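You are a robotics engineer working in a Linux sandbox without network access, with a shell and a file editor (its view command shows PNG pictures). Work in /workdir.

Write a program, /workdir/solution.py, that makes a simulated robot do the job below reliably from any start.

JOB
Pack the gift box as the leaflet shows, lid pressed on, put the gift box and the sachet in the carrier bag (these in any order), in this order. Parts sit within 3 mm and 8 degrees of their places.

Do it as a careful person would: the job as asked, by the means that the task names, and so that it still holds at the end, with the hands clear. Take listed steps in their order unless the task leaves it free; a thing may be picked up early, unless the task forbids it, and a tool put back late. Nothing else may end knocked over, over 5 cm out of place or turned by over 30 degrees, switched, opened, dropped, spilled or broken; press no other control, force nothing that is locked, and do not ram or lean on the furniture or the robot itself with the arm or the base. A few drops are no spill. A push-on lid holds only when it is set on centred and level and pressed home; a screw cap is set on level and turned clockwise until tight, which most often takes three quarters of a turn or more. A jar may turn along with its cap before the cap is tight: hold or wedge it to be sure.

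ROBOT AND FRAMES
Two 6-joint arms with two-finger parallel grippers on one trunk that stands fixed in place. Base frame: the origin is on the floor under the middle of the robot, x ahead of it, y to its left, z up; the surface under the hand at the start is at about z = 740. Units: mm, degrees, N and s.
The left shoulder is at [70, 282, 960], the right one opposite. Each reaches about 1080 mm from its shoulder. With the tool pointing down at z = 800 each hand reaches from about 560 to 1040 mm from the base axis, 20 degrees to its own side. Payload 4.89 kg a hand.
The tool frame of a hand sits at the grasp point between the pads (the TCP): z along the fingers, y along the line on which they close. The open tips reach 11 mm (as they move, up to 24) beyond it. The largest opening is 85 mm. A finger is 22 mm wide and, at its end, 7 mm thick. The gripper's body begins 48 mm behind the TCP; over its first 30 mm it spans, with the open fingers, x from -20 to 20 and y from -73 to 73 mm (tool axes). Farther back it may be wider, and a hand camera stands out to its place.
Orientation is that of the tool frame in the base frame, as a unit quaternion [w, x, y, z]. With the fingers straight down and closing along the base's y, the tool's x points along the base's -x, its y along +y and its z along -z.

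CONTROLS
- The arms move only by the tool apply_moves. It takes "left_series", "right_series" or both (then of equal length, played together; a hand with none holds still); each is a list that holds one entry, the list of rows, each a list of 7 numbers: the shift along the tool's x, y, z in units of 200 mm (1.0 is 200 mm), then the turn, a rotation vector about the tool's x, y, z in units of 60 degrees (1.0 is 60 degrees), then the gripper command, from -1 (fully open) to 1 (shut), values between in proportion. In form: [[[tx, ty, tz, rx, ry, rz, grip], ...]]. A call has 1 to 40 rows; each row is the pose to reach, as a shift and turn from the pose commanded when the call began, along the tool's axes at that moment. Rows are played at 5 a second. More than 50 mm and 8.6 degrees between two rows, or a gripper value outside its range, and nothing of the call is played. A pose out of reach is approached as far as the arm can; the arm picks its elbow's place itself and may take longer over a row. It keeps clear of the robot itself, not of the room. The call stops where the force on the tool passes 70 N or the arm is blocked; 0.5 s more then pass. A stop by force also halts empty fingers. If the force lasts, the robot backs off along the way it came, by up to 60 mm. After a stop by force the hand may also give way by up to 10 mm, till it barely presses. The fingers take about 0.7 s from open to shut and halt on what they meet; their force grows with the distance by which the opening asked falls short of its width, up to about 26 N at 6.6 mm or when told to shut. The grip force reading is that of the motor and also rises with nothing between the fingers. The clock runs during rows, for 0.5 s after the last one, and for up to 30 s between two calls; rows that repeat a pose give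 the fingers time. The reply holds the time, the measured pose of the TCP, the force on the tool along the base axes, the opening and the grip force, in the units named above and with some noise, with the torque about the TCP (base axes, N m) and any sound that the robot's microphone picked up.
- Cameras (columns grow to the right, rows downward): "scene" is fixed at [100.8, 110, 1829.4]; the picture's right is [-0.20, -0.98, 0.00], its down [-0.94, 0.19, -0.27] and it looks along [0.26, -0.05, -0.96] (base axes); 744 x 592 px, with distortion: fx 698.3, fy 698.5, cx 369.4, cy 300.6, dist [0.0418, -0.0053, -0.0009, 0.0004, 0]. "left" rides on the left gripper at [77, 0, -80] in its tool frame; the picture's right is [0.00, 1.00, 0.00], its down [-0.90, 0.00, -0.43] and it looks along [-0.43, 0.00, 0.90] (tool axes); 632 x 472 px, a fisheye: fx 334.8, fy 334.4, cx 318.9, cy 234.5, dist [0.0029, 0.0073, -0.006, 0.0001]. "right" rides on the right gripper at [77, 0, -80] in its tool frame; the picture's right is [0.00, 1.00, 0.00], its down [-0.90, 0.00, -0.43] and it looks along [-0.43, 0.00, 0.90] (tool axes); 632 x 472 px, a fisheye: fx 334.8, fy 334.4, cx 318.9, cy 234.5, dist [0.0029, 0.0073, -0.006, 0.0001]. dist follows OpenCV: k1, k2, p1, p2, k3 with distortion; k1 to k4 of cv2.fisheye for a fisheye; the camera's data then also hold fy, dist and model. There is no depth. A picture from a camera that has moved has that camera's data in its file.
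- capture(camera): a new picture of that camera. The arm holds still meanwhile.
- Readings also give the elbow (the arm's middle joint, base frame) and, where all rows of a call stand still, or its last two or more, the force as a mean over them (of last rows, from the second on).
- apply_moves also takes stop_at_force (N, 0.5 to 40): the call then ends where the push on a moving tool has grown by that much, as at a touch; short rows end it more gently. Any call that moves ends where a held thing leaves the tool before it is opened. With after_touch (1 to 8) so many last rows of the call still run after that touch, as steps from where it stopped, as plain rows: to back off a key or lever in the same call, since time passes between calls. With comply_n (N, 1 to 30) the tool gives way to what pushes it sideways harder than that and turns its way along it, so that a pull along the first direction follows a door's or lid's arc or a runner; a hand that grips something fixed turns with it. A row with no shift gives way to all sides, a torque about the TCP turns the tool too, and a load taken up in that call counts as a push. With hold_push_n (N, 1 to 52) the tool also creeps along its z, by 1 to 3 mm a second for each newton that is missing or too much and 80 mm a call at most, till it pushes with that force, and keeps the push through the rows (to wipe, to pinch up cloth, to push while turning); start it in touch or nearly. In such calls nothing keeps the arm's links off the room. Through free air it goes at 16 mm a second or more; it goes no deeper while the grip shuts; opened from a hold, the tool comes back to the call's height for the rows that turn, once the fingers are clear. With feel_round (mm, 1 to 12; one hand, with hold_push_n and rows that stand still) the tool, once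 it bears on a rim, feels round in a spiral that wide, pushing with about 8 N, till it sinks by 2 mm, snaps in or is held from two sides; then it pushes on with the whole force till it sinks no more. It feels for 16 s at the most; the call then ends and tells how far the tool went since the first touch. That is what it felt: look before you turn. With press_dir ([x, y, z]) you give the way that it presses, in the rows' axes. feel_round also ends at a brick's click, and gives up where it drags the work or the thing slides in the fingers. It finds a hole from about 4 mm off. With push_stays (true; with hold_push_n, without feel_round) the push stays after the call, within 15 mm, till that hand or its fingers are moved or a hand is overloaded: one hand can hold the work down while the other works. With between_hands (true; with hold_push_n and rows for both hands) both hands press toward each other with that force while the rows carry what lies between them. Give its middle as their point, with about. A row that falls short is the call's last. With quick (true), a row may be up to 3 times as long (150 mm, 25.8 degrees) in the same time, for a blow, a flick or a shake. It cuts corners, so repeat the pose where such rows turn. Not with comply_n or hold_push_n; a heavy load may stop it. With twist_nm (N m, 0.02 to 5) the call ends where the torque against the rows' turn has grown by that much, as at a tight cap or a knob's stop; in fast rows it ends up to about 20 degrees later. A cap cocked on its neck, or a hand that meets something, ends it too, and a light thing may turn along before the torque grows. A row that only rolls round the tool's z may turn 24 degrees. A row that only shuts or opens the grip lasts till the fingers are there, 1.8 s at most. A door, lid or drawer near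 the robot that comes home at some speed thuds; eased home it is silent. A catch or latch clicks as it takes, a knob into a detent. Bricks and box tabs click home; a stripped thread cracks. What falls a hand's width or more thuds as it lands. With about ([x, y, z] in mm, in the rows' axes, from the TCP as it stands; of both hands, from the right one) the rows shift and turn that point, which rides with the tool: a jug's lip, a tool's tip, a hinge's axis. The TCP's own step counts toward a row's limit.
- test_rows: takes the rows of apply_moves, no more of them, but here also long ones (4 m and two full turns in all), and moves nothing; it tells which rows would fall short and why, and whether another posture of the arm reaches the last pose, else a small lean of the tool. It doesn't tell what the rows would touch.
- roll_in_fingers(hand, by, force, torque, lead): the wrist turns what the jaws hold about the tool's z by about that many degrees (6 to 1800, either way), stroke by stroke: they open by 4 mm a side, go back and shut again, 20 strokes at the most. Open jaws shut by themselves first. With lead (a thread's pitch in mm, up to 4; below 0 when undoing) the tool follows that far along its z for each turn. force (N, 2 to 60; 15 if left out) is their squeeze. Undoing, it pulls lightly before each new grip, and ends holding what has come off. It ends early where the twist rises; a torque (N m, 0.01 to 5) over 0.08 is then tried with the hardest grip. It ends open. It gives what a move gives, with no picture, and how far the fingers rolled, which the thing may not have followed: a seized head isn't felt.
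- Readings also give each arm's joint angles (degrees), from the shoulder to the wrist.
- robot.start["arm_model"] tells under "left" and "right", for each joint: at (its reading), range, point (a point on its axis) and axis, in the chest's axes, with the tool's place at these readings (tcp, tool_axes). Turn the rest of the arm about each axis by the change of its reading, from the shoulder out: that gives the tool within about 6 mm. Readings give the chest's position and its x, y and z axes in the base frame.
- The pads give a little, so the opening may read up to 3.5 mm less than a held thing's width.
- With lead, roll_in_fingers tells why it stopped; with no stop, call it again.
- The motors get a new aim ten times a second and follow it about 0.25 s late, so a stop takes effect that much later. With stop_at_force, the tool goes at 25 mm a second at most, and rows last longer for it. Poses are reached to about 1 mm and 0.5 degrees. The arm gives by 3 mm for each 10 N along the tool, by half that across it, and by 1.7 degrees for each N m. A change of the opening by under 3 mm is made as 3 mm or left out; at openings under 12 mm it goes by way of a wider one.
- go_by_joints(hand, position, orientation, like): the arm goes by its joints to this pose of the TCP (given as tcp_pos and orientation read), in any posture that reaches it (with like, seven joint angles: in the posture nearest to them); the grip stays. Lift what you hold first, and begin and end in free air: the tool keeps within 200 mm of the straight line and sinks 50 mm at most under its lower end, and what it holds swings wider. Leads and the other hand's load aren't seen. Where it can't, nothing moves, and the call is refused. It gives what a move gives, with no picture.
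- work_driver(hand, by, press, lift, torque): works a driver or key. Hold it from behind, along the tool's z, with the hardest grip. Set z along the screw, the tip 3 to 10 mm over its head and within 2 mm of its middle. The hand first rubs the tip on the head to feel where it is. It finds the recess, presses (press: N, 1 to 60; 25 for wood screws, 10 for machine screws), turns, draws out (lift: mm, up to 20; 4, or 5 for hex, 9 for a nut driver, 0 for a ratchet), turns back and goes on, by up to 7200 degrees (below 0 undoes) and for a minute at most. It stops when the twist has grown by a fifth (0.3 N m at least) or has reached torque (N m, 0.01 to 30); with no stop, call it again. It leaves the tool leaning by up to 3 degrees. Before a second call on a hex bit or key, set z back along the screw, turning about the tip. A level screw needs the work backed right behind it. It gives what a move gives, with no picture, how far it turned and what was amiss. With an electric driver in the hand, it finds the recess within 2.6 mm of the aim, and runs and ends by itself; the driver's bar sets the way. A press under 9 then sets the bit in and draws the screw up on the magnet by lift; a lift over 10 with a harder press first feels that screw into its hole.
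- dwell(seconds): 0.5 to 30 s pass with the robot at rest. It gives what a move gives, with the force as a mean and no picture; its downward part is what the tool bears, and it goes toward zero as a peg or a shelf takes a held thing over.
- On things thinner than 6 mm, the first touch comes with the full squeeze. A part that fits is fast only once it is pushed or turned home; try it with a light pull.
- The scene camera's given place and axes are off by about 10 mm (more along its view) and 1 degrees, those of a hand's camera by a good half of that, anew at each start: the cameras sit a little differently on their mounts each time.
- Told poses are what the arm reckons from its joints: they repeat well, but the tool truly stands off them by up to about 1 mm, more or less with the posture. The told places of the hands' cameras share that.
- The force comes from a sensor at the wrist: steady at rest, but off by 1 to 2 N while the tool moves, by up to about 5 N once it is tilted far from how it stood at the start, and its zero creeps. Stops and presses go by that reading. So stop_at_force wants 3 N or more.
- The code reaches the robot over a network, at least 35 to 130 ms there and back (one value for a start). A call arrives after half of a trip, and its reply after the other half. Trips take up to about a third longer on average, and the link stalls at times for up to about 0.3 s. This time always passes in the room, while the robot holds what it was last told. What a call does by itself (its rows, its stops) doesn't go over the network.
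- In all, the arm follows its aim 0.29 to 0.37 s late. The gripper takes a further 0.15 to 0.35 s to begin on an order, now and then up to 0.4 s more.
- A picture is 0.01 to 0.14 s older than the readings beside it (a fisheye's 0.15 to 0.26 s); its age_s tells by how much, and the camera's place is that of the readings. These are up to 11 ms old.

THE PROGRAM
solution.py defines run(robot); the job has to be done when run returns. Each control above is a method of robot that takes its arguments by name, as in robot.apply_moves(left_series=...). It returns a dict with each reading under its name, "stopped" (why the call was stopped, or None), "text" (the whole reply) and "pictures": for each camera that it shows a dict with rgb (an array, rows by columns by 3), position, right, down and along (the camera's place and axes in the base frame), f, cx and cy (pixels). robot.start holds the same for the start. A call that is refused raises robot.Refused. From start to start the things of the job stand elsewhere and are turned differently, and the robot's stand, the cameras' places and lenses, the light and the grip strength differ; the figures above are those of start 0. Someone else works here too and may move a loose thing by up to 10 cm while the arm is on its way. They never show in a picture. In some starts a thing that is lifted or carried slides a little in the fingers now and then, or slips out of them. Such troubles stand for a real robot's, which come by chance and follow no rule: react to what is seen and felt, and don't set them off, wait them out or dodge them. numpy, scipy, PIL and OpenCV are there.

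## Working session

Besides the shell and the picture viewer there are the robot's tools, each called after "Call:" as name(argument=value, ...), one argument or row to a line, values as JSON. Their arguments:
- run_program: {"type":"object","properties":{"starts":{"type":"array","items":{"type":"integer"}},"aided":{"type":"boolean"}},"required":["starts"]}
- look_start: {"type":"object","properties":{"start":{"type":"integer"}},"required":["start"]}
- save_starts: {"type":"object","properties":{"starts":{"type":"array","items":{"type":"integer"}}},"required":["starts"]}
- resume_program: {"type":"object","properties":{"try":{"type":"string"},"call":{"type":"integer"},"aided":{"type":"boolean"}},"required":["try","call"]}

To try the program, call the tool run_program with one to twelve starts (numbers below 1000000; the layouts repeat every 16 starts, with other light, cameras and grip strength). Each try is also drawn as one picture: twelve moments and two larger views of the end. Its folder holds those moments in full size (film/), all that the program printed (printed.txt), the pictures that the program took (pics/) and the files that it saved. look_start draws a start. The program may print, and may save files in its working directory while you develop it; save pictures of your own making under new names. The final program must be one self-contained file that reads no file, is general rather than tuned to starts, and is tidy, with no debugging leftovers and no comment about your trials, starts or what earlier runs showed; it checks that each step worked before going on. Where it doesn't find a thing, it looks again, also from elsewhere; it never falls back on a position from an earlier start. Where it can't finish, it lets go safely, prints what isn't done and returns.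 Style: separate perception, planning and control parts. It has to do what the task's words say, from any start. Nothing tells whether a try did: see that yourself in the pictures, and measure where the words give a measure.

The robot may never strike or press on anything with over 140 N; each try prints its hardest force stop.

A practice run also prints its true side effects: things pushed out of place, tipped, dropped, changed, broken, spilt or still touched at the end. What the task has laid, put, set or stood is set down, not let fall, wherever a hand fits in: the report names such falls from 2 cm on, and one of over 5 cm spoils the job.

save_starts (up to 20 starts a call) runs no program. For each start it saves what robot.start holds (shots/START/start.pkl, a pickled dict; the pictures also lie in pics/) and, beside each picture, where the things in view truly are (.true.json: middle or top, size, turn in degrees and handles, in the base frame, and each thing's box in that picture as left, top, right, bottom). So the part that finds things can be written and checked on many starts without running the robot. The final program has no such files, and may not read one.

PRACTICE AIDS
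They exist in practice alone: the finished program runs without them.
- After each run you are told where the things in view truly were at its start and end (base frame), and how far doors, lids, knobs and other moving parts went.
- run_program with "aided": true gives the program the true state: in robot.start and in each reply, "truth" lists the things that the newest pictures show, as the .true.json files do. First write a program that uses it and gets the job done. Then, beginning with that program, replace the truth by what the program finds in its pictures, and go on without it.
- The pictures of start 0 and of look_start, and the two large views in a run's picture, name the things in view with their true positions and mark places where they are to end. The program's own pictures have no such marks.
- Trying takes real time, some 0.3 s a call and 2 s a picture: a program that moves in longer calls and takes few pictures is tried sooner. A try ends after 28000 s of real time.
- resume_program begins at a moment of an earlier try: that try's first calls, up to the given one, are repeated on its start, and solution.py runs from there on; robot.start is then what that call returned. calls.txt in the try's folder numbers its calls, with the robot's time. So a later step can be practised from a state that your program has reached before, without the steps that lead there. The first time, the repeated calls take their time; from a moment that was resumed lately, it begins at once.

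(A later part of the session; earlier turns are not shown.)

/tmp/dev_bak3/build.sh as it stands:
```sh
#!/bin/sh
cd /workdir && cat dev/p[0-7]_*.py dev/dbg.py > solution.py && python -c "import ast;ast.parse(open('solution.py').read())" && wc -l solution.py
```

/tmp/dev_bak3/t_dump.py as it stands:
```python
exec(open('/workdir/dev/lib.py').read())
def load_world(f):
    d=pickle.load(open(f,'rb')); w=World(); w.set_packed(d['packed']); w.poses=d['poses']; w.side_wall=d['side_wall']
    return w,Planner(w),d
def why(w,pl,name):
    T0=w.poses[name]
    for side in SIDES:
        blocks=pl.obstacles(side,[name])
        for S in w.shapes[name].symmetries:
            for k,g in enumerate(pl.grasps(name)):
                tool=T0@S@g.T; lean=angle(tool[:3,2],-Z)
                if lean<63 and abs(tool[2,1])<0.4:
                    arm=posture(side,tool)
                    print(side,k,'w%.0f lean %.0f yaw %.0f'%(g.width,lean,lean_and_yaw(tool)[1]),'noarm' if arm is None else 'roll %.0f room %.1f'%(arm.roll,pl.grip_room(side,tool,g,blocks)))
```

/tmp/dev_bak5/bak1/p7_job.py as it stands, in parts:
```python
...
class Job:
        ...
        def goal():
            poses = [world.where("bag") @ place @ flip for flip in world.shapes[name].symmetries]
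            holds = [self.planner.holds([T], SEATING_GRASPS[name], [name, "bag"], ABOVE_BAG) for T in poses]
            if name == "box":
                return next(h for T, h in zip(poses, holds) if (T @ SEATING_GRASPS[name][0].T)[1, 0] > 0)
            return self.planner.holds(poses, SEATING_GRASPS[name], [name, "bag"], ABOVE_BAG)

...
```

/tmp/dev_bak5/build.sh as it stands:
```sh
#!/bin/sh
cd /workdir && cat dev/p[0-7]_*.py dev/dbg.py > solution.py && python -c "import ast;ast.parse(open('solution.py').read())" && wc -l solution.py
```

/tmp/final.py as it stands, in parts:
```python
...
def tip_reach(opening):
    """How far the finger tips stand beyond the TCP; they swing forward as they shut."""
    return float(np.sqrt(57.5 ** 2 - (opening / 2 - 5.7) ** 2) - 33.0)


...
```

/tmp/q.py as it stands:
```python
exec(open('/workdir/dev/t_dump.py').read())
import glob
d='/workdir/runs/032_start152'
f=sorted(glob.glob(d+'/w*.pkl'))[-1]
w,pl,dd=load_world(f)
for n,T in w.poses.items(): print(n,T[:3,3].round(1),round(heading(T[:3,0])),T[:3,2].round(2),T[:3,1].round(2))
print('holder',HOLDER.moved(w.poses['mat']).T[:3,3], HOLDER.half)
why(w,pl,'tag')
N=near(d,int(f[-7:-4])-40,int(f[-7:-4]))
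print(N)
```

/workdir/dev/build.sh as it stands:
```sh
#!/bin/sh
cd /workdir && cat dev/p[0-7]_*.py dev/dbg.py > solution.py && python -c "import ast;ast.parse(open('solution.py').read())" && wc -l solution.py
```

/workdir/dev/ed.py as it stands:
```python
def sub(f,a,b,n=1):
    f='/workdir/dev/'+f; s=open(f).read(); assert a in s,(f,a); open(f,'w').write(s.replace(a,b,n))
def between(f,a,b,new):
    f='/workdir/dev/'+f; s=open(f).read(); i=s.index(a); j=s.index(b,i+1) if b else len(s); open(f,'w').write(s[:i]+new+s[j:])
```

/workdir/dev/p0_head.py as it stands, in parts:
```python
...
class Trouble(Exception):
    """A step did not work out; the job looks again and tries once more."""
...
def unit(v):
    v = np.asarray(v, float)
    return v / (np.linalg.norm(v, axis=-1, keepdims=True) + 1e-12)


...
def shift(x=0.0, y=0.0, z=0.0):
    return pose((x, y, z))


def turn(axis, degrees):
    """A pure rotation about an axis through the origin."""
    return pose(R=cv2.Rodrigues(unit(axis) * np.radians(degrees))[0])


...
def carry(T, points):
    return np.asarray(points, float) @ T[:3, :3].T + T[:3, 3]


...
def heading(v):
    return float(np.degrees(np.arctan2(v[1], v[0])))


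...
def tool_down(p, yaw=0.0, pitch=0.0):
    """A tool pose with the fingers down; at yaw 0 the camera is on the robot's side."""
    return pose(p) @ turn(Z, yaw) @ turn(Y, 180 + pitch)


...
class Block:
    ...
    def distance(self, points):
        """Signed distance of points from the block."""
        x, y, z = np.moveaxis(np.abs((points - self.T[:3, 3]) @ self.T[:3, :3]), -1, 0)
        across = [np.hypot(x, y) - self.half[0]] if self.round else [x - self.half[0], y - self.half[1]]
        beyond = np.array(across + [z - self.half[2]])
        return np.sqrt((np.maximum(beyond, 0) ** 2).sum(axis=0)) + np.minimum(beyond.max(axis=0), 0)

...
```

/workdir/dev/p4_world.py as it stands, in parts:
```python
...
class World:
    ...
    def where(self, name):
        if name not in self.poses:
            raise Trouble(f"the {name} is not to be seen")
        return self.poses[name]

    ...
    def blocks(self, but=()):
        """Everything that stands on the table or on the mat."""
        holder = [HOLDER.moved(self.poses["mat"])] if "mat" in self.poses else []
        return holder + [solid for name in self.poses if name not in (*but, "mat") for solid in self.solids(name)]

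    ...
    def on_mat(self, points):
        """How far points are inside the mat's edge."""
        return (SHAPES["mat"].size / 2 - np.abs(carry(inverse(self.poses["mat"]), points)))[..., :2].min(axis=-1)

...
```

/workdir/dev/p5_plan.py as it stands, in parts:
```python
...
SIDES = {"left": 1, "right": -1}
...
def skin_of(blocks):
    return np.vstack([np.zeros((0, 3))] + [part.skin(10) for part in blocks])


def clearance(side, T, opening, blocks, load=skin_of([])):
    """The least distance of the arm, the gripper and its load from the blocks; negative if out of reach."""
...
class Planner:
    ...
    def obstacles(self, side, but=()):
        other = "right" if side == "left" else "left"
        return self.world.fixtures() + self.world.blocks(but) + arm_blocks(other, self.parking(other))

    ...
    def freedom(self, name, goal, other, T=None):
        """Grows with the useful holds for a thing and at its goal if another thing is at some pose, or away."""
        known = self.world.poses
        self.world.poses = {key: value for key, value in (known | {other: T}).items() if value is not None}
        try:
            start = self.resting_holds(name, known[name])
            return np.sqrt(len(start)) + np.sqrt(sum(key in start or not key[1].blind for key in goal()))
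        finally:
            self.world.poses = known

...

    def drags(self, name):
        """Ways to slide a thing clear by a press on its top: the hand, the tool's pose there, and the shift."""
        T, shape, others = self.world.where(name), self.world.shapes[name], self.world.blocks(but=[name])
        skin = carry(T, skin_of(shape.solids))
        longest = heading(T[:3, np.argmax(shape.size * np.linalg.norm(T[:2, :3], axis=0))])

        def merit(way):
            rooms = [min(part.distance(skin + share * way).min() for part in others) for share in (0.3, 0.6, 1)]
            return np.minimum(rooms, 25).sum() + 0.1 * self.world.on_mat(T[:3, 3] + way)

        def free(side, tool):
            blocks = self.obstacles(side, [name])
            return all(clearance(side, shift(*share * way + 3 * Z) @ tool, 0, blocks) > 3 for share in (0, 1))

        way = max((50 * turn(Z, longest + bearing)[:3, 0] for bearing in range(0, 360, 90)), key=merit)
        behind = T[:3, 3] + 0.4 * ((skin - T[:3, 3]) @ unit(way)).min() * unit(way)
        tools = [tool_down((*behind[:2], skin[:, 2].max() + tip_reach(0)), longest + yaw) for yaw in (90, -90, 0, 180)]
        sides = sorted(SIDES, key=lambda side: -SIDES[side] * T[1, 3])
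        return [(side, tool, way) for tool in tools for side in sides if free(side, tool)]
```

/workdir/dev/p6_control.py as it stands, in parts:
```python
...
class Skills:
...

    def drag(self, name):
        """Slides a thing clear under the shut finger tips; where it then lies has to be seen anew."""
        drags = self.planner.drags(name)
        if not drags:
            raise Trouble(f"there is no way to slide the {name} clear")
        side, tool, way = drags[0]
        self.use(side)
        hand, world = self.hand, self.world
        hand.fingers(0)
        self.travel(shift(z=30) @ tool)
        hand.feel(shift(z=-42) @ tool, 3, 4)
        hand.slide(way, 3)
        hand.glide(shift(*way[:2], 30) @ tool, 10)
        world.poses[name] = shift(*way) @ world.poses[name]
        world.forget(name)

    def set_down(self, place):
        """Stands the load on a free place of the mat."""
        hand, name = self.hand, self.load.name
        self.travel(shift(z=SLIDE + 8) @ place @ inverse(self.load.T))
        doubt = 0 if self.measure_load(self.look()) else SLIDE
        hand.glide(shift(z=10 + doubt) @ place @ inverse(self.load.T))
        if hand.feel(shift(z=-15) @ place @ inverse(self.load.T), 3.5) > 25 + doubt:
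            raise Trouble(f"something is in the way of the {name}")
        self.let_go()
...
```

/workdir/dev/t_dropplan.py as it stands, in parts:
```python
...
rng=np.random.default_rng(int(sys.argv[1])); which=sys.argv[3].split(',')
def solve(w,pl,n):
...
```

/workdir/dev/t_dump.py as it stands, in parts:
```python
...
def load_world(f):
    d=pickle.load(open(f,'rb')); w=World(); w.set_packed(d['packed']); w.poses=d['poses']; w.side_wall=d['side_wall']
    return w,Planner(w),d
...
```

View /workdir/runs/032_start152/film.png

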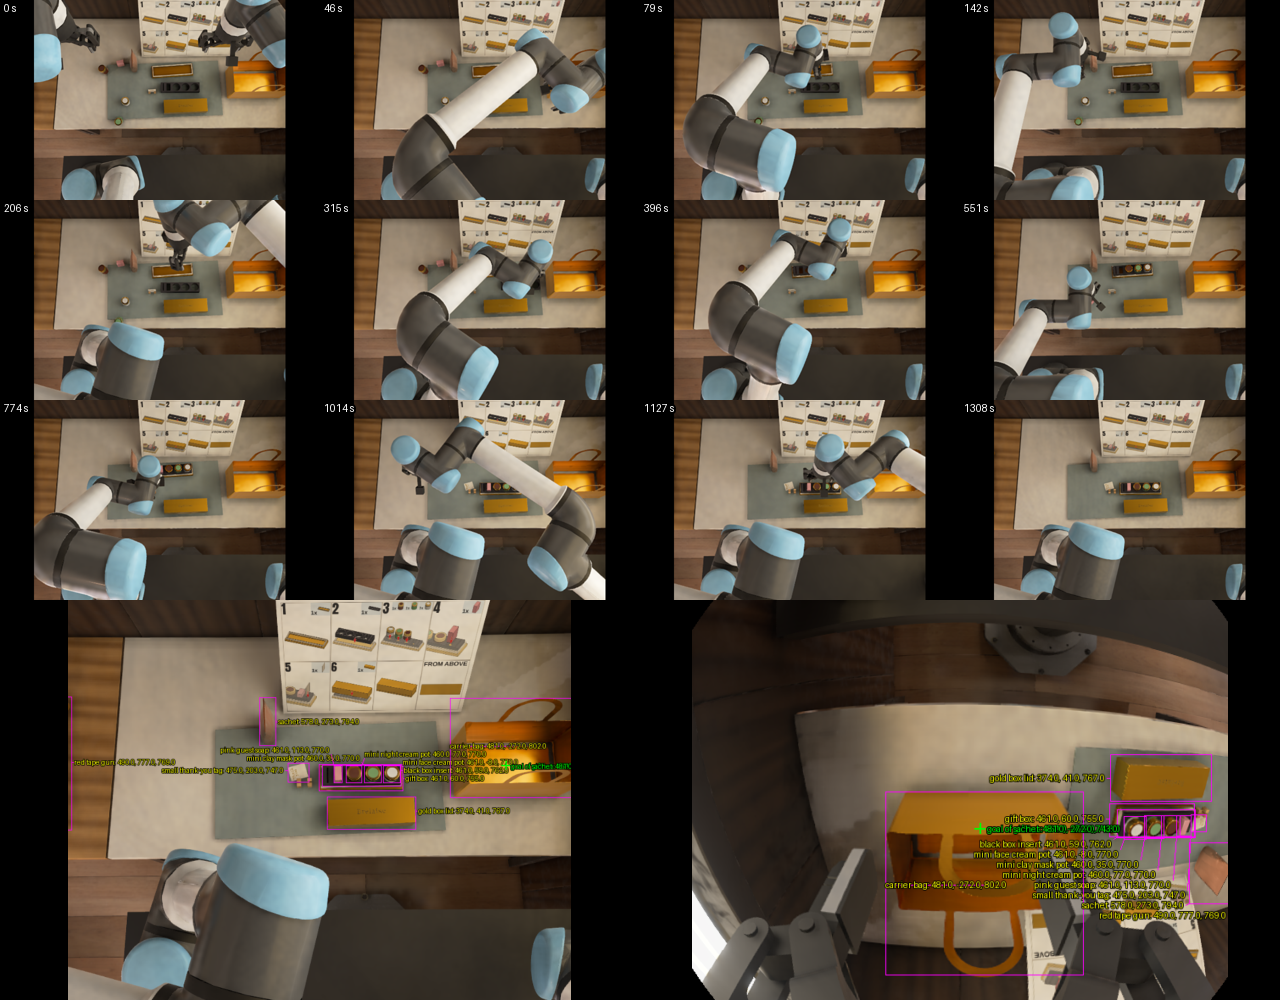

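```bash
cd /workdir; grep -n "TROUBLE\|DROP\|transfers\|TRUTH" runs/032_start152/log.txt | cut -c1-170 | sed -n '/DROP tag/,$p' | head -24; cat >> /tmp/q.py <<'E'
name='tag'
T, shape, others = w.where(name), w.shapes[name], w.blocks(but=[name])
skin = carry(T, skin_of(shape.solids))
longest = heading(T[:3, np.argmax(shape.size * np.linalg.norm(T[:2, :3], axis=0))])
for b in range(0,360,45):
    way=50 * turn(Z, longest + b)[:3, 0]
    rooms = [min(part.distance(skin + share * way).min() for part in others) for share in (0.3, 0.6, 1)]
    out=[]
    for f in (0.4,0,-0.4):
        behind = T[:3, 3] + f * ((skin - T[:3, 3]) @ unit(way)).min() * unit(way)
        for yaw in (90,0):
            tool=tool_down((*behind[:2], skin[:, 2].max() + tip_reach(0)), longest + yaw)
            out.append(round(min(clearance('left', shift(*share * way + 3 * Z) @ tool, 0, pl.obstacles('left',[name])) for share in (0,1)),1))
    print(b,way.round(),np.round(rooms),[float(o) for o in out])
E
python3 /tmp/q.py | tail -8; cat dev/x_drag.py | head -30
```

```text
534:>>> DROP tag row 50
538:TROUBLE what the hand held has slipped out w412.pkl 
569:tag transfers 0 []
570:tag transfers 0 []
571:box transfers 31 [('right', -3.0, False), ('left', -2.2, False), ('left', -2.0, False), ('left', -1.5, False)]
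588:TRUTH box [546.0, 95.0, 755.0] -> [546.0, 94.0, 780.0] 0
589:TRUTH insert [546.0, 94.0, 762.0] -> [546.0, 94.0, 787.0] 0
590:TRUTH face cream [550.0, 27.0, 770.0] -> [550.0, 27.0, 794.0] 0
591:TRUTH clay mask [547.0, 70.0, 770.0] -> [547.0, 69.0, 794.0] 0
592:TRUTH night cream [545.0, 112.0, 770.0] -> [545.0, 112.0, 795.0] 0
593:TRUTH soap [543.0, 148.0, 770.0] -> [543.0, 147.0, 795.0] 180
596:TRUTH box [546.0, 94.0, 780.0] -> [460.0, 61.0, 789.0] 1
597:TRUTH insert [546.0, 94.0, 787.0] -> [460.0, 60.0, 796.0] 1
601:TRUTH box [460.0, 61.0, 789.0] -> [460.0, 60.0, 764.0] 0
602:TRUTH insert [460.0, 60.0, 796.0] -> [460.0, 59.0, 771.0] 0
604:TRUTH box [460.0, 60.0, 764.0] -> [461.0, 60.0, 755.0] 0
605:TRUTH insert [460.0, 59.0, 771.0] -> [461.0, 59.0, 762.0] 0
606:TRUTH face cream [460.0, -8.0, 779.0] -> [461.0, -8.0, 770.0] 0
607:TRUTH clay mask [460.0, 35.0, 779.0] -> [460.0, 35.0, 770.0] 0
608:TRUTH night cream [460.0, 77.0, 779.0] -> [460.0, 77.0, 770.0] 0
609:TRUTH soap [461.0, 113.0, 779.0] -> [461.0, 113.0, 770.0] 180
613:tag transfers 0 []
614:tag transfers 0 []
615:box transfers 0 []
0 [-14.  48.   0.] [-1.  2. 21.] [1.6, 3.7, 1.6, 1.8, 1.6, 2.1]
45 [-44.  24.   0.] [-2. -2.  4.] [2.3, 4.8, 4.6, 1.8, -1.7, 0.2]
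90 [-48. -14.   0.] [-2. -2. -2.] [-5.4, -3.0, 1.0, 0.2, -1.1, 0.2]
135 [-24. -44.   0.] [-2. -2. -2.] [-3.4, -5.4, -4.6, -7.0, -9.2, -7.6]
180 [ 14. -48.   0.] [-1. -2. -2.] [-2.1, -4.0, -7.6, -6.0, -7.6, -5.4]
225 [ 44. -24.   0.] [ 9. 11. 19.] [-1.7, 0.2, 4.6, 1.8, 5.2, 5.2]
270 [48. 14.  0.] [14. 29. 14.] [-1.1, 0.2, -2.9, 1.8, -4.4, 1.6]
315 [24. 44.  0.] [10. 20. 24.] [-0.8, -7.5, 1.6, -9.4, 1.1, -11.8]

def run(robot):
    job = Job(robot)
    job.skills.leave_start()
    job.survey()
    for name in ["lid", "insert", "night cream", "soap"]:
        try:
            d = job.planner.drags(name)
            LOG("DRAG", name, len(d), d and (d[0][0], d[0][1][:3, 3], d[0][2]), "from", job.world.poses[name][:3, 3])
            job.skills.drag(name, *d[0])
            job.skills.look()
            job.look_over_table(0)
            LOG("DRAGGED", name, job.world.poses.get(name))
        except Trouble as e:
            LOG("TROUBLE", e)
```

```bash
cd /workdir; python3 - <<'E'
exec(open('/workdir/dev/ed.py').read())
between('p5_plan.py','''    def drags(self, name):''',None,'''    def drag(self, name):
        """A way to slide a thing clear by a press on its top: the hand, the tool's pose there, and the shift.

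        A tall thing is pressed behind its middle, or it would tip over.
        """
        T, shape, others = self.world.where(name), self.world.shapes[name], self.world.blocks(but=[name])
        skin = carry(T, skin_of(shape.solids))
        longest = heading(T[:3, np.argmax(shape.size * np.linalg.norm(T[:2, :3], axis=0))])

        def merit(way):
            rooms = [min(part.distance(skin + share * way).min() for part in others) for share in (0.3, 0.6, 1)]
            return np.minimum(rooms, 25).sum() + 0.1 * self.world.on_mat(T[:3, 3] + way)

        step, spots = (45, (0.4, 0, -0.4)) if np.ptp(skin[:, 2]) < 10 else (90, (0.4,))
        ways = sorted((50 * turn(Z, longest + bearing)[:3, 0] for bearing in range(0, 360, step)), key=merit)[::-1]
        sides = sorted(SIDES, key=lambda side: -SIDES[side] * T[1, 3])
        for room, way, behind, yaw, side in itertools.product((3, 1), ways[:3], spots, (90, -90, 0, 180), sides):
            spot = T[:3, 3] + behind * ((skin - T[:3, 3]) @ unit(way)).min() * unit(way)
            tool = tool_down((*spot[:2], skin[:, 2].max() + tip_reach(0)), longest + yaw)
            blocks = self.obstacles(side, [name])
            if all(clearance(side, shift(*share * way + 3 * Z) @ tool, 0, blocks) > room for share in (0, 0.5, 1)):
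                return side, tool, way
        raise Trouble(f"there is no way to slide the {name} clear")
''')
sub('p6_control.py','''        drags = self.planner.drags(name)
        if not drags:
            raise Trouble(f"there is no way to slide the {name} clear")
        side, tool, way = drags[0]
''','''        side, tool, way = self.planner.drag(name)
''')
sub('p5_plan.py','''            return np.sqrt(len(start)) + np.sqrt(sum(key in start or not key[1].blind for key in goal()))''',
'''            return np.sqrt(len(start)) + np.sqrt(sum(key in start or not key[1].blind for key in goal())) if start else 0''')
E
sh dev/build.sh; grep -n "drags" dev/*.py | cut -c1-140; cat dev/t_dropplan.py
```

```text
2463 solution.py
dev/t_dropplan.py:20:            nm=n if stuck else 'box'; D=pl.drags(nm)
dev/x_drag.py:8:            d = job.planner.drags(name)
__name__='x'
exec(open('/workdir/dev/t_plan.py').read())
rng=np.random.default_rng(int(sys.argv[1])); which=sys.argv[3].split(',')
def solve(w,pl,n):
    seq=[]; goalf=(lambda: pl.seat_holds(n)) if n in PLACES else (lambda: pl.bag_holds(n, IN_BAG[n], ABOVE_BAG))
    for k in range(7):
        goal=goalf(); start=pl.resting_holds(n,w.poses[n],toward=goal)
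        T=sorted(links(start, goal, final=True) or pl.relays(n,start,goal), key=lambda t:t.cost)
        if T:
            seq.append(desc(T[0])); w.poses[n]=T[0].end
            if T[0].final: return True,seq
            continue
        stuck=not start; rough=stuck and n in (*POTS,'soap') and pl.rough_transfers(n)
        C={} if rough else pl.clearings(n,goalf)
        for other in sorted(C,key=lambda o: cheapest(C[o])):
            T=sorted(C[other],key=lambda t:t.cost)
            if T: seq.append('(%d,%d)['%(len(start),len(goal))+other+' '+desc(T[0])+']'); w.poses[other]=T[0].end; break
        else:
            if rough: t=min(rough,key=lambda t:t.cost); seq.append('rough'); w.poses[n]=t.end; continue
            nm=n if stuck else 'box'; D=pl.drags(nm)
            seq.append('drag %s (start %d goal %d)'%(nm,len(start),len(goal)) if D else 'NODRAG(start %d goal %d)'%(len(start),len(goal)))
            if not D: return False,seq
            w.poses[nm]=shift(*D[0][2])@w.poses[nm]
    return False,seq
for trial in range(int(sys.argv[2])):
    s=int(rng.integers(16,32)); w,pl=world_of(s); w.lay_mat(w.poses['mat']); n=which[rng.integers(len(which))]; t0=time.time()
    for m in list(PLACES)+['box','sachet']:
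        if m==n: break
        plan(w,pl,m); advance(w,m)
    sh=w.shapes[n]; p0=w.poses.pop(n)[:3,3]; p1=w.poses['box' if n in PLACES else 'bag'][:3,3]; B=w.blocks(); skin=skin_of(sh.solids)
    for _ in range(500):
        p=p0+rng.uniform(0,1)**2*(p1-p0)+rng.normal(size=3)*30; p[2]=MAT_TOP if w.on_mat(p)>0 else TABLE_TOP
        up=sh.rests[rng.integers(len(sh.rests)) if n!='tag' else 1][0]*(rng.choice([1,-1]) if n=='tag' else 1)
        T=sh.resting(up,rng.uniform(0,360),p)
        if min(b.distance(carry(T,skin)).min() for b in B)>0.5: break
    w.poses[n]=T
    if len(sys.argv)>4 and trial not in eval(sys.argv[4]): continue
    pickle.dump((dict(w.poses),list(w.packed),w.side_wall,n),open('/tmp/case_%s_%d.pkl'%(sys.argv[1],trial),'wb')); ok,seq=solve(w,pl,n)
    print(trial,'ok  ' if ok else 'FAIL',s%16,n,p.round(),up.round(1),'%.0fs'%(time.time()-t0),' '.join(seq),flush=True)
```

```bash
cd /workdir; python3 - <<'E'
s=open('dev/t_dropplan.py').read()
s=s.replace("nm=n if stuck else 'box'; D=pl.drags(nm)","""nm=n if stuck else 'box'
            try: D=[pl.drag(nm)]
            except Trouble: D=[]""")
s=s.replace("p=p0+rng.uniform(0,1)**2*(p1-p0)+rng.normal(size=3)*30;","p=p0+rng.uniform(0,1)**2*(p1-p0)*float(os.environ.get('FAR',1))+rng.normal(size=3)*30;")
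open('dev/t_dropplan.py','w').write(s)
E
cat > /tmp/q2.py <<'E'
import sys; sys.argv=['x','0','0','tag']
exec(open('/workdir/dev/t_dropplan.py').read())
exec(open('/workdir/dev/t_dump.py').read().split('\n',1)[1])
d='/workdir/runs/032_start152'
for f in ('w464.pkl',):
    w,pl,dd=load_world(d+'/'+f); print(solve(w,pl,'tag'))
    w,pl,dd=load_world(d+'/'+f); w.poses['box']=load_world(d+'/w412.pkl')[0].poses['box']; print(solve(w,pl,'tag'))
E
python3 /tmp/q2.py; (FAR=0 timeout 420 python3 dev/t_dropplan.py 71 60 tag > /tmp/d1.txt 2>&1 & FAR=0.4 timeout 420 python3 dev/t_dropplan.py 72 60 tag > /tmp/d2.txt 2>&1; wait); cat /tmp/d1.txt /tmp/d2.txt | awk '{print $2}' | sort | uniq -c; grep -h "FAIL\|drag\|Error" /tmp/d1.txt /tmp/d2.txt | cut -c1-220 | head -30;  cat /tmp/reg.txt | cut -c1-4 | sort | uniq -c; pgrep -f t_lost
```

```text
(True, ['drag tag (start 0 goal 12)', 'L(c6.2 lean 55/35)'])
(True, ['drag tag (start 0 goal 8)', 'L(c6.9 lean 55/34)'])
     15 ok
2 ok   12 tag [493.  69. 746.] [0. 1. 0.] 42s drag tag (start 0 goal 6) (14,6)[box R>441,-97,T0(c-13.0)] L(c5.1 lean 45/45)
4 ok   6 tag [485. 154. 746.] [-0. -1. -0.] 88s drag tag (start 0 goal 6) (8,6)[box R>523,-25,T0(c-13.2)] L>538,215,T89(c8.1) L(c4.6 lean 45/45)
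5 ok   1 tag [412. 124. 746.] [0. 1. 0.] 17s drag tag (start 0 goal 12) L(c5.2 lean 45/45)
      9 SEAT
    111 ok  
13167
```

```bash
cd /workdir; pkill -f t_lost; cat /tmp/reg.txt | cut -c1-4 | sort | uniq -c; sh dev/build.sh
```

```text
      9 SEAT
    112 ok  
2463 solution.py
```

Call:
run_program(
  starts=[160,161,162,163,164,165,166,167,168,169,170,171],
  aided=true,
)

```text
start 160: the program ran to its end; ended at 851 s after 447 calls; force stops 0; side effects: none; picture: runs/033_start160/film.png
truly, at the start (base frame, mm): gift box middle [488.0, 34.0, 755.0], turned -88.0 degrees; black box insert middle [408.0, 32.0, 758.0], turned -88.0 degrees; mini face cream pot middle [375.0, 288.0, 766.0], turned 140.0 degrees; mini clay mask pot middle [403.0, 352.0, 766.0], turned -93.0 degrees; mini night cream pot middle [313.0, 206.0, 766.0], turned 148.0 degrees; pink guest soap middle [529.0, 174.0, 766.0], turned -165.0 degrees; small thank-you tag middle [398.0, 176.0, 766.0], turned -88.0 degrees; gold box lid middle [297.0, -2.0, 767.0], turned -78.0 degrees; carrier bag middle [431.0, -322.0, 802.0]; sachet middle [616.0, 324.0, 752.0], turned -113.0 degrees; lip balm leaflet middle [639.0, 75.0, 1480.0], turned -90.0 degrees; gift box leaflet middle [667.0, -30.0, 873.0], turned -91.0 degrees
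truly, at the end (base frame, mm): gift box middle [433.0, -341.0, 749.0], turned -90.0 degrees; gold box lid middle [433.0, -341.0, 770.0], turned -90.0 degrees; carrier bag middle [434.0, -322.0, 802.0]; sachet middle [436.0, -226.0, 788.0], turned 180.0 degrees; red tape gun middle [440.0, 727.0, 769.0], turned 10.0 degrees
truly, parts that move: white carton right bottom flap turns from 90 (shut) to 0 (open) degrees: -0 at the start, -0 to -0 on the way, -0 at the end
Trying to pack the face cream: what the hand held has slipped out.
The job is done.

start 161: the program ran to its end; ended at 313 s after 181 calls; force stops 0; side effects: none; picture: runs/033_start161/film.png
truly, at the start (base frame, mm): gift box middle [532.0, 3.0, 755.0], turned -89.0 degrees; black box insert middle [461.0, -62.0, 758.0], turned 90.0 degrees; mini face cream pot middle [367.0, 268.0, 766.0], turned 140.0 degrees; mini clay mask pot middle [325.0, 169.0, 766.0], turned 8.0 degrees; mini night cream pot middle [554.0, 165.0, 766.0], turned 36.0 degrees; pink guest soap middle [391.0, 84.0, 766.0], turned -153.0 degrees; small thank-you tag middle [445.0, 146.0, 766.0], turned -89.0 degrees; gold box lid middle [349.0, -65.0, 767.0], turned 82.0 degrees; carrier bag middle [481.0, -372.0, 802.0]; sachet middle [657.0, 294.0, 752.0], turned -105.0 degrees; lip balm leaflet middle [689.0, 25.0, 1480.0], turned -90.0 degrees; travel set leaflet middle [794.0, 25.0, 1480.0], turned -90.0 degrees
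truly, at the end (base frame, mm): gift box middle [532.0, 3.0, 755.0], turned -89.0 degrees; black box insert middle [461.0, -62.0, 758.0], turned 90.0 degrees; mini face cream pot middle [367.0, 268.0, 766.0], turned 140.0 degrees; mini clay mask pot middle [325.0, 169.0, 766.0], turned 8.0 degrees; mini night cream pot middle [554.0, 165.0, 766.0], turned 36.0 degrees; pink guest soap middle [391.0, 84.0, 766.0], turned -153.0 degrees; small thank-you tag middle [445.0, 146.0, 766.0], turned -89.0 degrees; gold box lid middle [349.0, -65.0, 767.0], turned 82.0 degrees; carrier bag middle [481.0, -372.0, 802.0]; sachet middle [657.0, 294.0, 752.0], turned -105.0 degrees; red tape gun middle [490.0, 677.0, 769.0], turned 10.0 degrees
truly, parts that move: white carton right bottom flap turns from 90 (shut) to 0 (open) degrees: -0 at the start, -0 to -0 on the way, -0 at the end; white carton back bottom flap turns from 90 (shut) to 0 (open) degrees: 0 at the start, 0 to 0 on the way, 0 at the end; white carton right wall turns from 90 (shut) to 0 (open) degrees: 2 at the start, 2 to 2 on the way, 2 at the end
Trying to find the things: the mat is not in view.
Trying to find the things: the mat is not in view.
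Trying to find the things: the mat is not in view.
Trying to find the things: the mat is not in view.
Trying to find the things: the mat is not in view.
Trying to find the things: the mat is not in view.
Trying to find the things: the mat is not in view.
Trying to find the things: the mat is not in view.
Trying to find the things: the mat is not in view.
Trying to find the things: the mat is not in view.
Trying to find the things: the mat is not in view.
Trying to find the things: the mat is not in view.
Not done: find the things, pack the insert, pack the face cream, pack the clay mask, pack the night cream, pack the soap, pack the tag, pack the lid, press the lid on, put the box into the bag, put the sachet into the bag

start 162: the program ran to its end; ended at 629 s after 354 calls; force stops 0; side effects: none; picture: runs/033_start162/film.png
truly, at the start (base frame, mm): gift box middle [613.0, -43.0, 755.0], turned -96.0 degrees; black box insert middle [511.0, 18.0, 758.0], turned -90.0 degrees; mini face cream pot middle [588.0, 379.0, 764.0], turned -148.0 degrees; mini clay mask pot middle [368.0, 152.0, 763.0], turned 99.0 degrees; mini night cream pot middle [438.0, 256.0, 766.0], turned 146.0 degrees; pink guest soap middle [387.0, 279.0, 766.0], turned -155.0 degrees; small thank-you tag middle [506.0, 163.0, 766.0], turned -90.0 degrees; gold box lid middle [428.0, 18.0, 767.0], turned -90.0 degrees; carrier bag middle [531.0, -322.0, 802.0]; sachet middle [620.0, 245.0, 794.0], turned 61.0 degrees; lip balm leaflet middle [739.0, 75.0, 1480.0], turned -90.0 degrees
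truly, at the end (base frame, mm): gift box middle [532.0, -341.0, 749.0], turned -89.0 degrees; black box insert middle [532.0, -340.0, 756.0], turned -89.0 degrees; mini face cream pot middle [532.0, -275.0, 764.0], turned -122.0 degrees; mini clay mask pot middle [533.0, -317.0, 764.0], turned 112.0 degrees; gold box lid middle [532.0, -341.0, 770.0], turned -89.0 degrees; carrier bag middle [532.0, -322.0, 802.0]; sachet middle [531.0, -226.0, 788.0], turned 0.0 degrees; red tape gun middle [540.0, 727.0, 769.0], turned 10.0 degrees
The job is done.

start 163: the program ran to its end; ended at 618 s after 348 calls; force stops 0; side effects: none; picture: runs/033_start163/film.png
truly, at the start (base frame, mm): gift box middle [601.0, -104.0, 755.0], turned 83.0 degrees; black box insert middle [504.0, -123.0, 758.0], turned -92.0 degrees; mini face cream pot middle [388.0, 38.0, 766.0], turned 48.0 degrees; mini clay mask pot middle [530.0, 159.0, 766.0], turned 30.0 degrees; mini night cream pot middle [443.0, 99.0, 766.0], turned -102.0 degrees; pink guest soap middle [599.0, 65.0, 766.0], turned 64.0 degrees; small thank-you tag middle [503.0, 22.0, 766.0], turned -92.0 degrees; gold box lid middle [382.0, -151.0, 767.0], turned -102.0 degrees; carrier bag middle [531.0, -472.0, 802.0]; sachet middle [614.0, 175.0, 794.0], turned -86.0 degrees
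truly, at the end (base frame, mm): gift box middle [532.0, -491.0, 749.0], turned 90.0 degrees; black box insert middle [532.0, -490.0, 756.0], turned -90.0 degrees; mini face cream pot middle [532.0, -425.0, 764.0], turned 64.0 degrees; mini clay mask pot middle [532.0, -467.0, 764.0], turned 49.0 degrees; mini night cream pot middle [532.0, -508.0, 764.0], turned -83.0 degrees; pink guest soap middle [532.0, -544.0, 764.0], turned 90.0 degrees; small thank-you tag middle [532.0, -567.0, 764.0], turned -180.0 degrees; gold box lid middle [532.0, -491.0, 770.0], turned -89.0 degrees; carrier bag middle [533.0, -473.0, 802.0]; sachet middle [533.0, -378.0, 788.0], turned -179.0 degrees; white carton right bottom flap middle [439.0, 808.0, 744.0], turned to -0.0 degrees (shut 90.0, open 0.0); white carton back bottom flap middle [435.0, 844.0, 751.0], turned to 0.0 degrees (shut 90.0, open 0.0); white carton right wall middle [521.0, 808.0, 744.0], turned to 2.0 degrees (shut 90.0, open 0.0); red tape gun middle [540.0, 577.0, 769.0], turned 10.0 degrees; white carton back wall middle [521.0, 843.0, 751.0], turned to 178.0 degrees (shut 90.0, open 0.0)
truly, parts that move: white carton right bottom flap turns from 90 (shut) to 0 (open) degrees: -0 at the start, -0 to -0 on the way, -0 at the end; white carton back bottom flap turns from 90 (shut) to 0 (open) degrees: 0 at the start, 0 to 0 on the way, 0 at the end; white carton right wall turns from 90 (shut) to 0 (open) degrees: 2 at the start, 2 to 2 on the way, 2 at the end; white carton back wall turns from 90 (shut) to 0 (open) degrees: 178 at the start, 178 to 178 on the way, 178 at the end
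The job is done.

start 164: the program ran to its end; ended at 691 s after 375 calls; force stops 0; side effects: none; picture: runs/033_start164/film.png
truly, at the start (base frame, mm): gift box middle [542.0, -48.0, 755.0], turned -90.0 degrees; black box insert middle [457.0, -72.0, 758.0], turned 82.0 degrees; mini face cream pot middle [323.0, 246.0, 763.0], turned 156.0 degrees; mini clay mask pot middle [554.0, 89.0, 766.0], turned 160.0 degrees; mini night cream pot middle [484.0, 159.0, 766.0], turned -98.0 degrees; pink guest soap middle [475.0, 44.0, 766.0], turned 117.0 degrees; small thank-you tag middle [457.0, 97.0, 766.0], turned -90.0 degrees; gold box lid middle [336.0, -126.0, 766.0], turned 82.0 degrees; carrier bag middle [481.0, -372.0, 802.0]; sachet middle [512.0, 254.0, 794.0], turned 148.0 degrees; lip balm leaflet middle [689.0, 25.0, 1480.0], turned -90.0 degrees
truly, at the end (base frame, mm): gold box lid middle [483.0, -391.0, 770.0], turned 90.0 degrees; carrier bag middle [484.0, -373.0, 802.0]; sachet middle [484.0, -279.0, 788.0], turned -179.0 degrees; red tape gun middle [490.0, 677.0, 769.0], turned 10.0 degrees
truly, parts that move: white carton right bottom flap turns from 90 (shut) to 0 (open) degrees: -0 at the start, -0 to -0 on the way, -0 at the end; white carton back bottom flap turns from 90 (shut) to 0 (open) degrees: 0 at the start, 0 to 0 on the way, 0 at the end; white carton right wall turns from 90 (shut) to 0 (open) degrees: 2 at the start, 2 to 2 on the way, 2 at the end
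The job is done.

start 165: the program ran to its end; ended at 959 s after 499 calls; force stops 0; side effects: none; picture: runs/033_start165/film.png
truly, at the start (base frame, mm): gift box middle [497.0, 5.0, 755.0], turned 81.0 degrees; black box insert middle [388.0, -39.0, 758.0], turned -93.0 degrees; mini face cream pot middle [334.0, 337.0, 760.0], turned -135.0 degrees; mini clay mask pot middle [518.0, 175.0, 766.0], turned 166.0 degrees; mini night cream pot middle [284.0, 253.0, 766.0], turned -40.0 degrees; pink guest soap middle [536.0, 300.0, 766.0], turned -108.0 degrees; small thank-you tag middle [390.0, 106.0, 766.0], turned -93.0 degrees; gold box lid middle [286.0, -127.0, 767.0], turned -95.0 degrees; carrier bag middle [431.0, -372.0, 802.0]; sachet middle [424.0, 297.0, 794.0], turned 152.0 degrees; lip balm leaflet middle [639.0, 25.0, 1480.0], turned -90.0 degrees; gift box leaflet middle [675.0, -148.0, 873.0], turned -90.0 degrees
truly, at the end (base frame, mm): gift box middle [432.0, -392.0, 749.0], turned 90.0 degrees; black box insert middle [432.0, -391.0, 756.0], turned -90.0 degrees; mini face cream pot middle [432.0, -325.0, 764.0], turned 117.0 degrees; mini clay mask pot middle [432.0, -367.0, 764.0], turned -175.0 degrees; mini night cream pot middle [432.0, -410.0, 764.0], turned -64.0 degrees; pink guest soap middle [433.0, -445.0, 764.0], turned -90.0 degrees; small thank-you tag middle [433.0, -468.0, 764.0], turned -179.0 degrees; gold box lid middle [432.0, -392.0, 770.0], turned -90.0 degrees; carrier bag middle [433.0, -371.0, 802.0]; sachet middle [433.0, -275.0, 788.0], turned -179.0 degrees; red tape gun middle [440.0, 677.0, 769.0], turned 10.0 degrees
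truly, parts that move: white carton right bottom flap turns from 90 (shut) to 0 (open) degrees: -0 at the start, -0 to -0 on the way, -0 at the end; white carton back bottom flap turns from 90 (shut) to 0 (open) degrees: 0 at the start, 0 to 0 on the way, 0 at the end; white carton right wall turns from 90 (shut) to 0 (open) degrees: 2 at the start, 2 to 2 on the way, 2 at the end; white carton back wall turns from 90 (shut) to 0 (open) degrees: 178 at the start, 178 to 178 on the way, 178 at the end
Trying to find the things: the box is not in view.
Trying to find the things: the box is not in view.
Trying to find the things: the mat is not in view.
Trying to find the things: the box is not in view.
Trying to pack the soap: what the hand held has slipped out.
The job is done.

start 166: the program ran to its end; ended at 852 s after 451 calls; force stops 0; side effects: none; picture: runs/033_start166/film.png
truly, at the start (base frame, mm): gift box middle [535.0, 2.0, 755.0], turned -92.0 degrees; black box insert middle [455.0, 5.0, 758.0], turned -92.0 degrees; mini face cream pot middle [325.0, 274.0, 763.0], turned 98.0 degrees; mini clay mask pot middle [340.0, 153.0, 766.0], turned -61.0 degrees; mini night cream pot middle [520.0, 154.0, 766.0], turned -68.0 degrees; pink guest soap middle [397.0, 135.0, 766.0], turned 41.0 degrees; small thank-you tag middle [455.0, 150.0, 766.0], turned -92.0 degrees; gold box lid middle [372.0, 8.0, 767.0], turned -92.0 degrees; carrier bag middle [481.0, -322.0, 802.0]; sachet middle [518.0, 340.0, 794.0], turned -119.0 degrees
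truly, at the end (base frame, mm): gift box middle [482.0, -341.0, 749.0], turned -90.0 degrees; gold box lid middle [482.0, -341.0, 770.0], turned -90.0 degrees; carrier bag middle [483.0, -324.0, 802.0]; sachet middle [482.0, -229.0, 788.0], turned 0.0 degrees; red tape gun middle [490.0, 727.0, 769.0], turned 10.0 degrees
truly, parts that move: white carton right bottom flap turns from 90 (shut) to 0 (open) degrees: -0 at the start, -0 to -0 on the way, -0 at the end
Trying to pack the night cream: what the hand held has slipped out.
The job is done.

start 167: the program ran to its end; ended at 722 s after 383 calls; force stops 0; side effects: none; picture: runs/033_start167/film.png
truly, at the start (base frame, mm): gift box middle [533.0, 9.0, 755.0], turned 95.0 degrees; black box insert middle [465.0, -40.0, 758.0], turned -88.0 degrees; mini face cream pot middle [457.0, 285.0, 766.0], turned -119.0 degrees; mini clay mask pot middle [316.0, 257.0, 763.0], turned -148.0 degrees; mini night cream pot middle [385.0, 323.0, 763.0], turned 9.0 degrees; pink guest soap middle [350.0, 193.0, 766.0], turned -149.0 degrees; small thank-you tag middle [455.0, 104.0, 766.0], turned -88.0 degrees; gold box lid middle [365.0, -77.0, 767.0], turned 110.0 degrees; carrier bag middle [481.0, -372.0, 802.0]; sachet middle [574.0, 310.0, 794.0], turned -175.0 degrees
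truly, at the end (base frame, mm): gift box middle [483.0, -391.0, 749.0], turned 90.0 degrees; gold box lid middle [483.0, -391.0, 771.0], turned 90.0 degrees; carrier bag middle [485.0, -372.0, 802.0]; sachet middle [488.0, -275.0, 788.0], turned 0.0 degrees; red tape gun middle [490.0, 677.0, 769.0], turned 10.0 degrees
truly, parts that move: white carton right bottom flap turns from 90 (shut) to 0 (open) degrees: -0 at the start, -0 to -0 on the way, -0 at the end; white carton back bottom flap turns from 90 (shut) to 0 (open) degrees: 0 at the start, 0 to 0 on the way, 0 at the end; white carton right wall turns from 90 (shut) to 0 (open) degrees: 2 at the start, 2 to 2 on the way, 2 at the end
The job is done.

start 168: the program ran to its end; ended at 813 s after 426 calls; force stops 0; side effects: none; picture: runs/033_start168/film.png
truly, at the start (base frame, mm): gift box middle [547.0, 95.0, 755.0], turned 94.0 degrees; black box insert middle [464.0, 61.0, 758.0], turned 90.0 degrees; mini face cream pot middle [399.0, 307.0, 766.0], turned 40.0 degrees; mini clay mask pot middle [311.0, 336.0, 764.0], turned -170.0 degrees; mini night cream pot middle [551.0, 413.0, 763.0], turned -132.0 degrees; pink guest soap middle [580.0, 334.0, 766.0], turned -168.0 degrees; small thank-you tag middle [448.0, 189.0, 766.0], turned -88.0 degrees; gold box lid middle [374.0, 41.0, 767.0], turned -88.0 degrees; carrier bag middle [481.0, -272.0, 802.0]; sachet middle [578.0, 273.0, 794.0], turned -177.0 degrees; lip balm leaflet middle [689.0, 125.0, 1480.0], turned -90.0 degrees
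truly, at the end (base frame, mm): gold box lid middle [482.0, -292.0, 770.0], turned -90.0 degrees; carrier bag middle [483.0, -272.0, 802.0]; sachet middle [483.0, -179.0, 788.0], turned -180.0 degrees; red tape gun middle [490.0, 777.0, 769.0], turned 10.0 degrees
Trying to pack the soap: what the hand held has slipped out.
The job is done.

start 169: the program ran to its end; ended at 769 s after 399 calls; force stops 0; side effects: none; picture: runs/033_start169/film.png
truly, at the start (base frame, mm): gift box middle [400.0, 122.0, 755.0], turned -178.0 degrees; black box insert middle [357.0, -16.0, 758.0], turned -95.0 degrees; mini face cream pot middle [389.0, 284.0, 766.0], turned -162.0 degrees; mini clay mask pot middle [259.0, 146.0, 766.0], turned 116.0 degrees; mini night cream pot middle [512.0, 357.0, 760.0], turned -75.0 degrees; pink guest soap middle [201.0, 301.0, 748.0], turned 85.0 degrees; small thank-you tag middle [350.0, 208.0, 766.0], turned -91.0 degrees; gold box lid middle [248.0, -1.0, 767.0], turned -91.0 degrees; carrier bag middle [381.0, -272.0, 802.0]; sachet middle [414.0, 383.0, 794.0], turned -33.0 degrees
truly, at the end (base frame, mm): gift box middle [382.0, -291.0, 749.0], turned 90.0 degrees; gold box lid middle [382.0, -291.0, 770.0], turned -90.0 degrees; carrier bag middle [383.0, -272.0, 802.0]; sachet middle [383.0, -176.0, 788.0], turned 0.0 degrees; red tape gun middle [390.0, 777.0, 769.0], turned 10.0 degrees
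The job is done.

start 170: the program ran to its end; ended at 835 s after 441 calls; force stops 0; side effects: none; picture: runs/033_start170/film.png
truly, at the start (base frame, mm): gift box middle [571.0, -15.0, 755.0], turned -90.0 degrees; black box insert middle [450.0, 20.0, 758.0], turned 95.0 degrees; mini face cream pot middle [535.0, 150.0, 766.0], turned 97.0 degrees; mini clay mask pot middle [633.0, 229.0, 757.0], turned -93.0 degrees; mini night cream pot middle [528.0, 377.0, 763.0], turned -163.0 degrees; pink guest soap middle [488.0, 275.0, 766.0], turned 168.0 degrees; small thank-you tag middle [455.0, 156.0, 766.0], turned -91.0 degrees; gold box lid middle [374.0, 13.0, 767.0], turned -91.0 degrees; carrier bag middle [481.0, -322.0, 802.0]; sachet middle [365.0, 388.0, 787.0], turned 178.0 degrees; lip balm leaflet middle [689.0, 75.0, 1480.0], turned -90.0 degrees
truly, at the end (base frame, mm): gift box middle [483.0, -341.0, 749.0], turned -91.0 degrees; gold box lid middle [483.0, -340.0, 771.0], turned -91.0 degrees; carrier bag middle [484.0, -323.0, 802.0]; sachet middle [486.0, -228.0, 788.0], turned 0.0 degrees; red tape gun middle [490.0, 727.0, 769.0], turned 10.0 degrees
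truly, parts that move: white carton right bottom flap turns from 90 (shut) to 0 (open) degrees: -0 at the start, -0 to -0 on the way, -0 at the end
Trying to pack the face cream: the face cream is not where it was.
The job is done.

start 171: the program ran to its end; ended at 893 s after 456 calls; force stops 0; side effects: none; picture: runs/033_start171/film.png
truly, at the start (base frame, mm): gift box middle [454.0, -8.0, 755.0], turned -83.0 degrees; black box insert middle [361.0, -32.0, 758.0], turned -90.0 degrees; mini face cream pot middle [345.0, 283.0, 766.0], turned 138.0 degrees; mini clay mask pot middle [235.0, 330.0, 763.0], turned 0.0 degrees; mini night cream pot middle [533.0, 301.0, 757.0], turned -99.0 degrees; pink guest soap middle [218.0, 114.0, 760.0], turned -71.0 degrees; small thank-you tag middle [356.0, 113.0, 766.0], turned -90.0 degrees; gold box lid middle [231.0, -47.0, 766.0], turned 77.0 degrees; carrier bag middle [381.0, -372.0, 802.0]; sachet middle [460.0, 203.0, 794.0], turned 83.0 degrees; lip balm leaflet middle [589.0, 25.0, 1480.0], turned -90.0 degrees
truly, at the end (base frame, mm): gift box middle [382.0, -392.0, 749.0], turned -90.0 degrees; black box insert middle [382.0, -392.0, 756.0], turned -90.0 degrees; mini face cream pot middle [381.0, -326.0, 764.0], turned 168.0 degrees; mini clay mask pot middle [382.0, -368.0, 764.0], turned -9.0 degrees; mini night cream pot middle [383.0, -410.0, 764.0], turned 66.0 degrees; gold box lid middle [382.0, -392.0, 771.0], turned 90.0 degrees; carrier bag middle [384.0, -372.0, 802.0]; sachet middle [384.0, -276.0, 788.0], turned 1.0 degrees; red tape gun middle [390.0, 677.0, 769.0], turned 10.0 degrees
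truly, parts that move: white carton right bottom flap turns from 90 (shut) to 0 (open) degrees: -0 at the start, -0 to -0 on the way, -0 at the end; white carton right wall turns from 90 (shut) to 0 (open) degrees: 2 at the start, 2 to 2 on the way, 2 at the end; white carton back bottom flap turns from 90 (shut) to 0 (open) degrees: 0 at the start, 0 to 0 on the way, 0 at the end; white carton back wall turns from 90 (shut) to 0 (open) degrees: 178 at the start, 178 to 178 on the way, 178 at the end; white carton right top flap turns from 90 (shut) to 0 (open) degrees: -0 at the start, -0 to -0 on the way, -0 at the end
Trying to pack the night cream: the night cream is not where it was.
The job is done.
```

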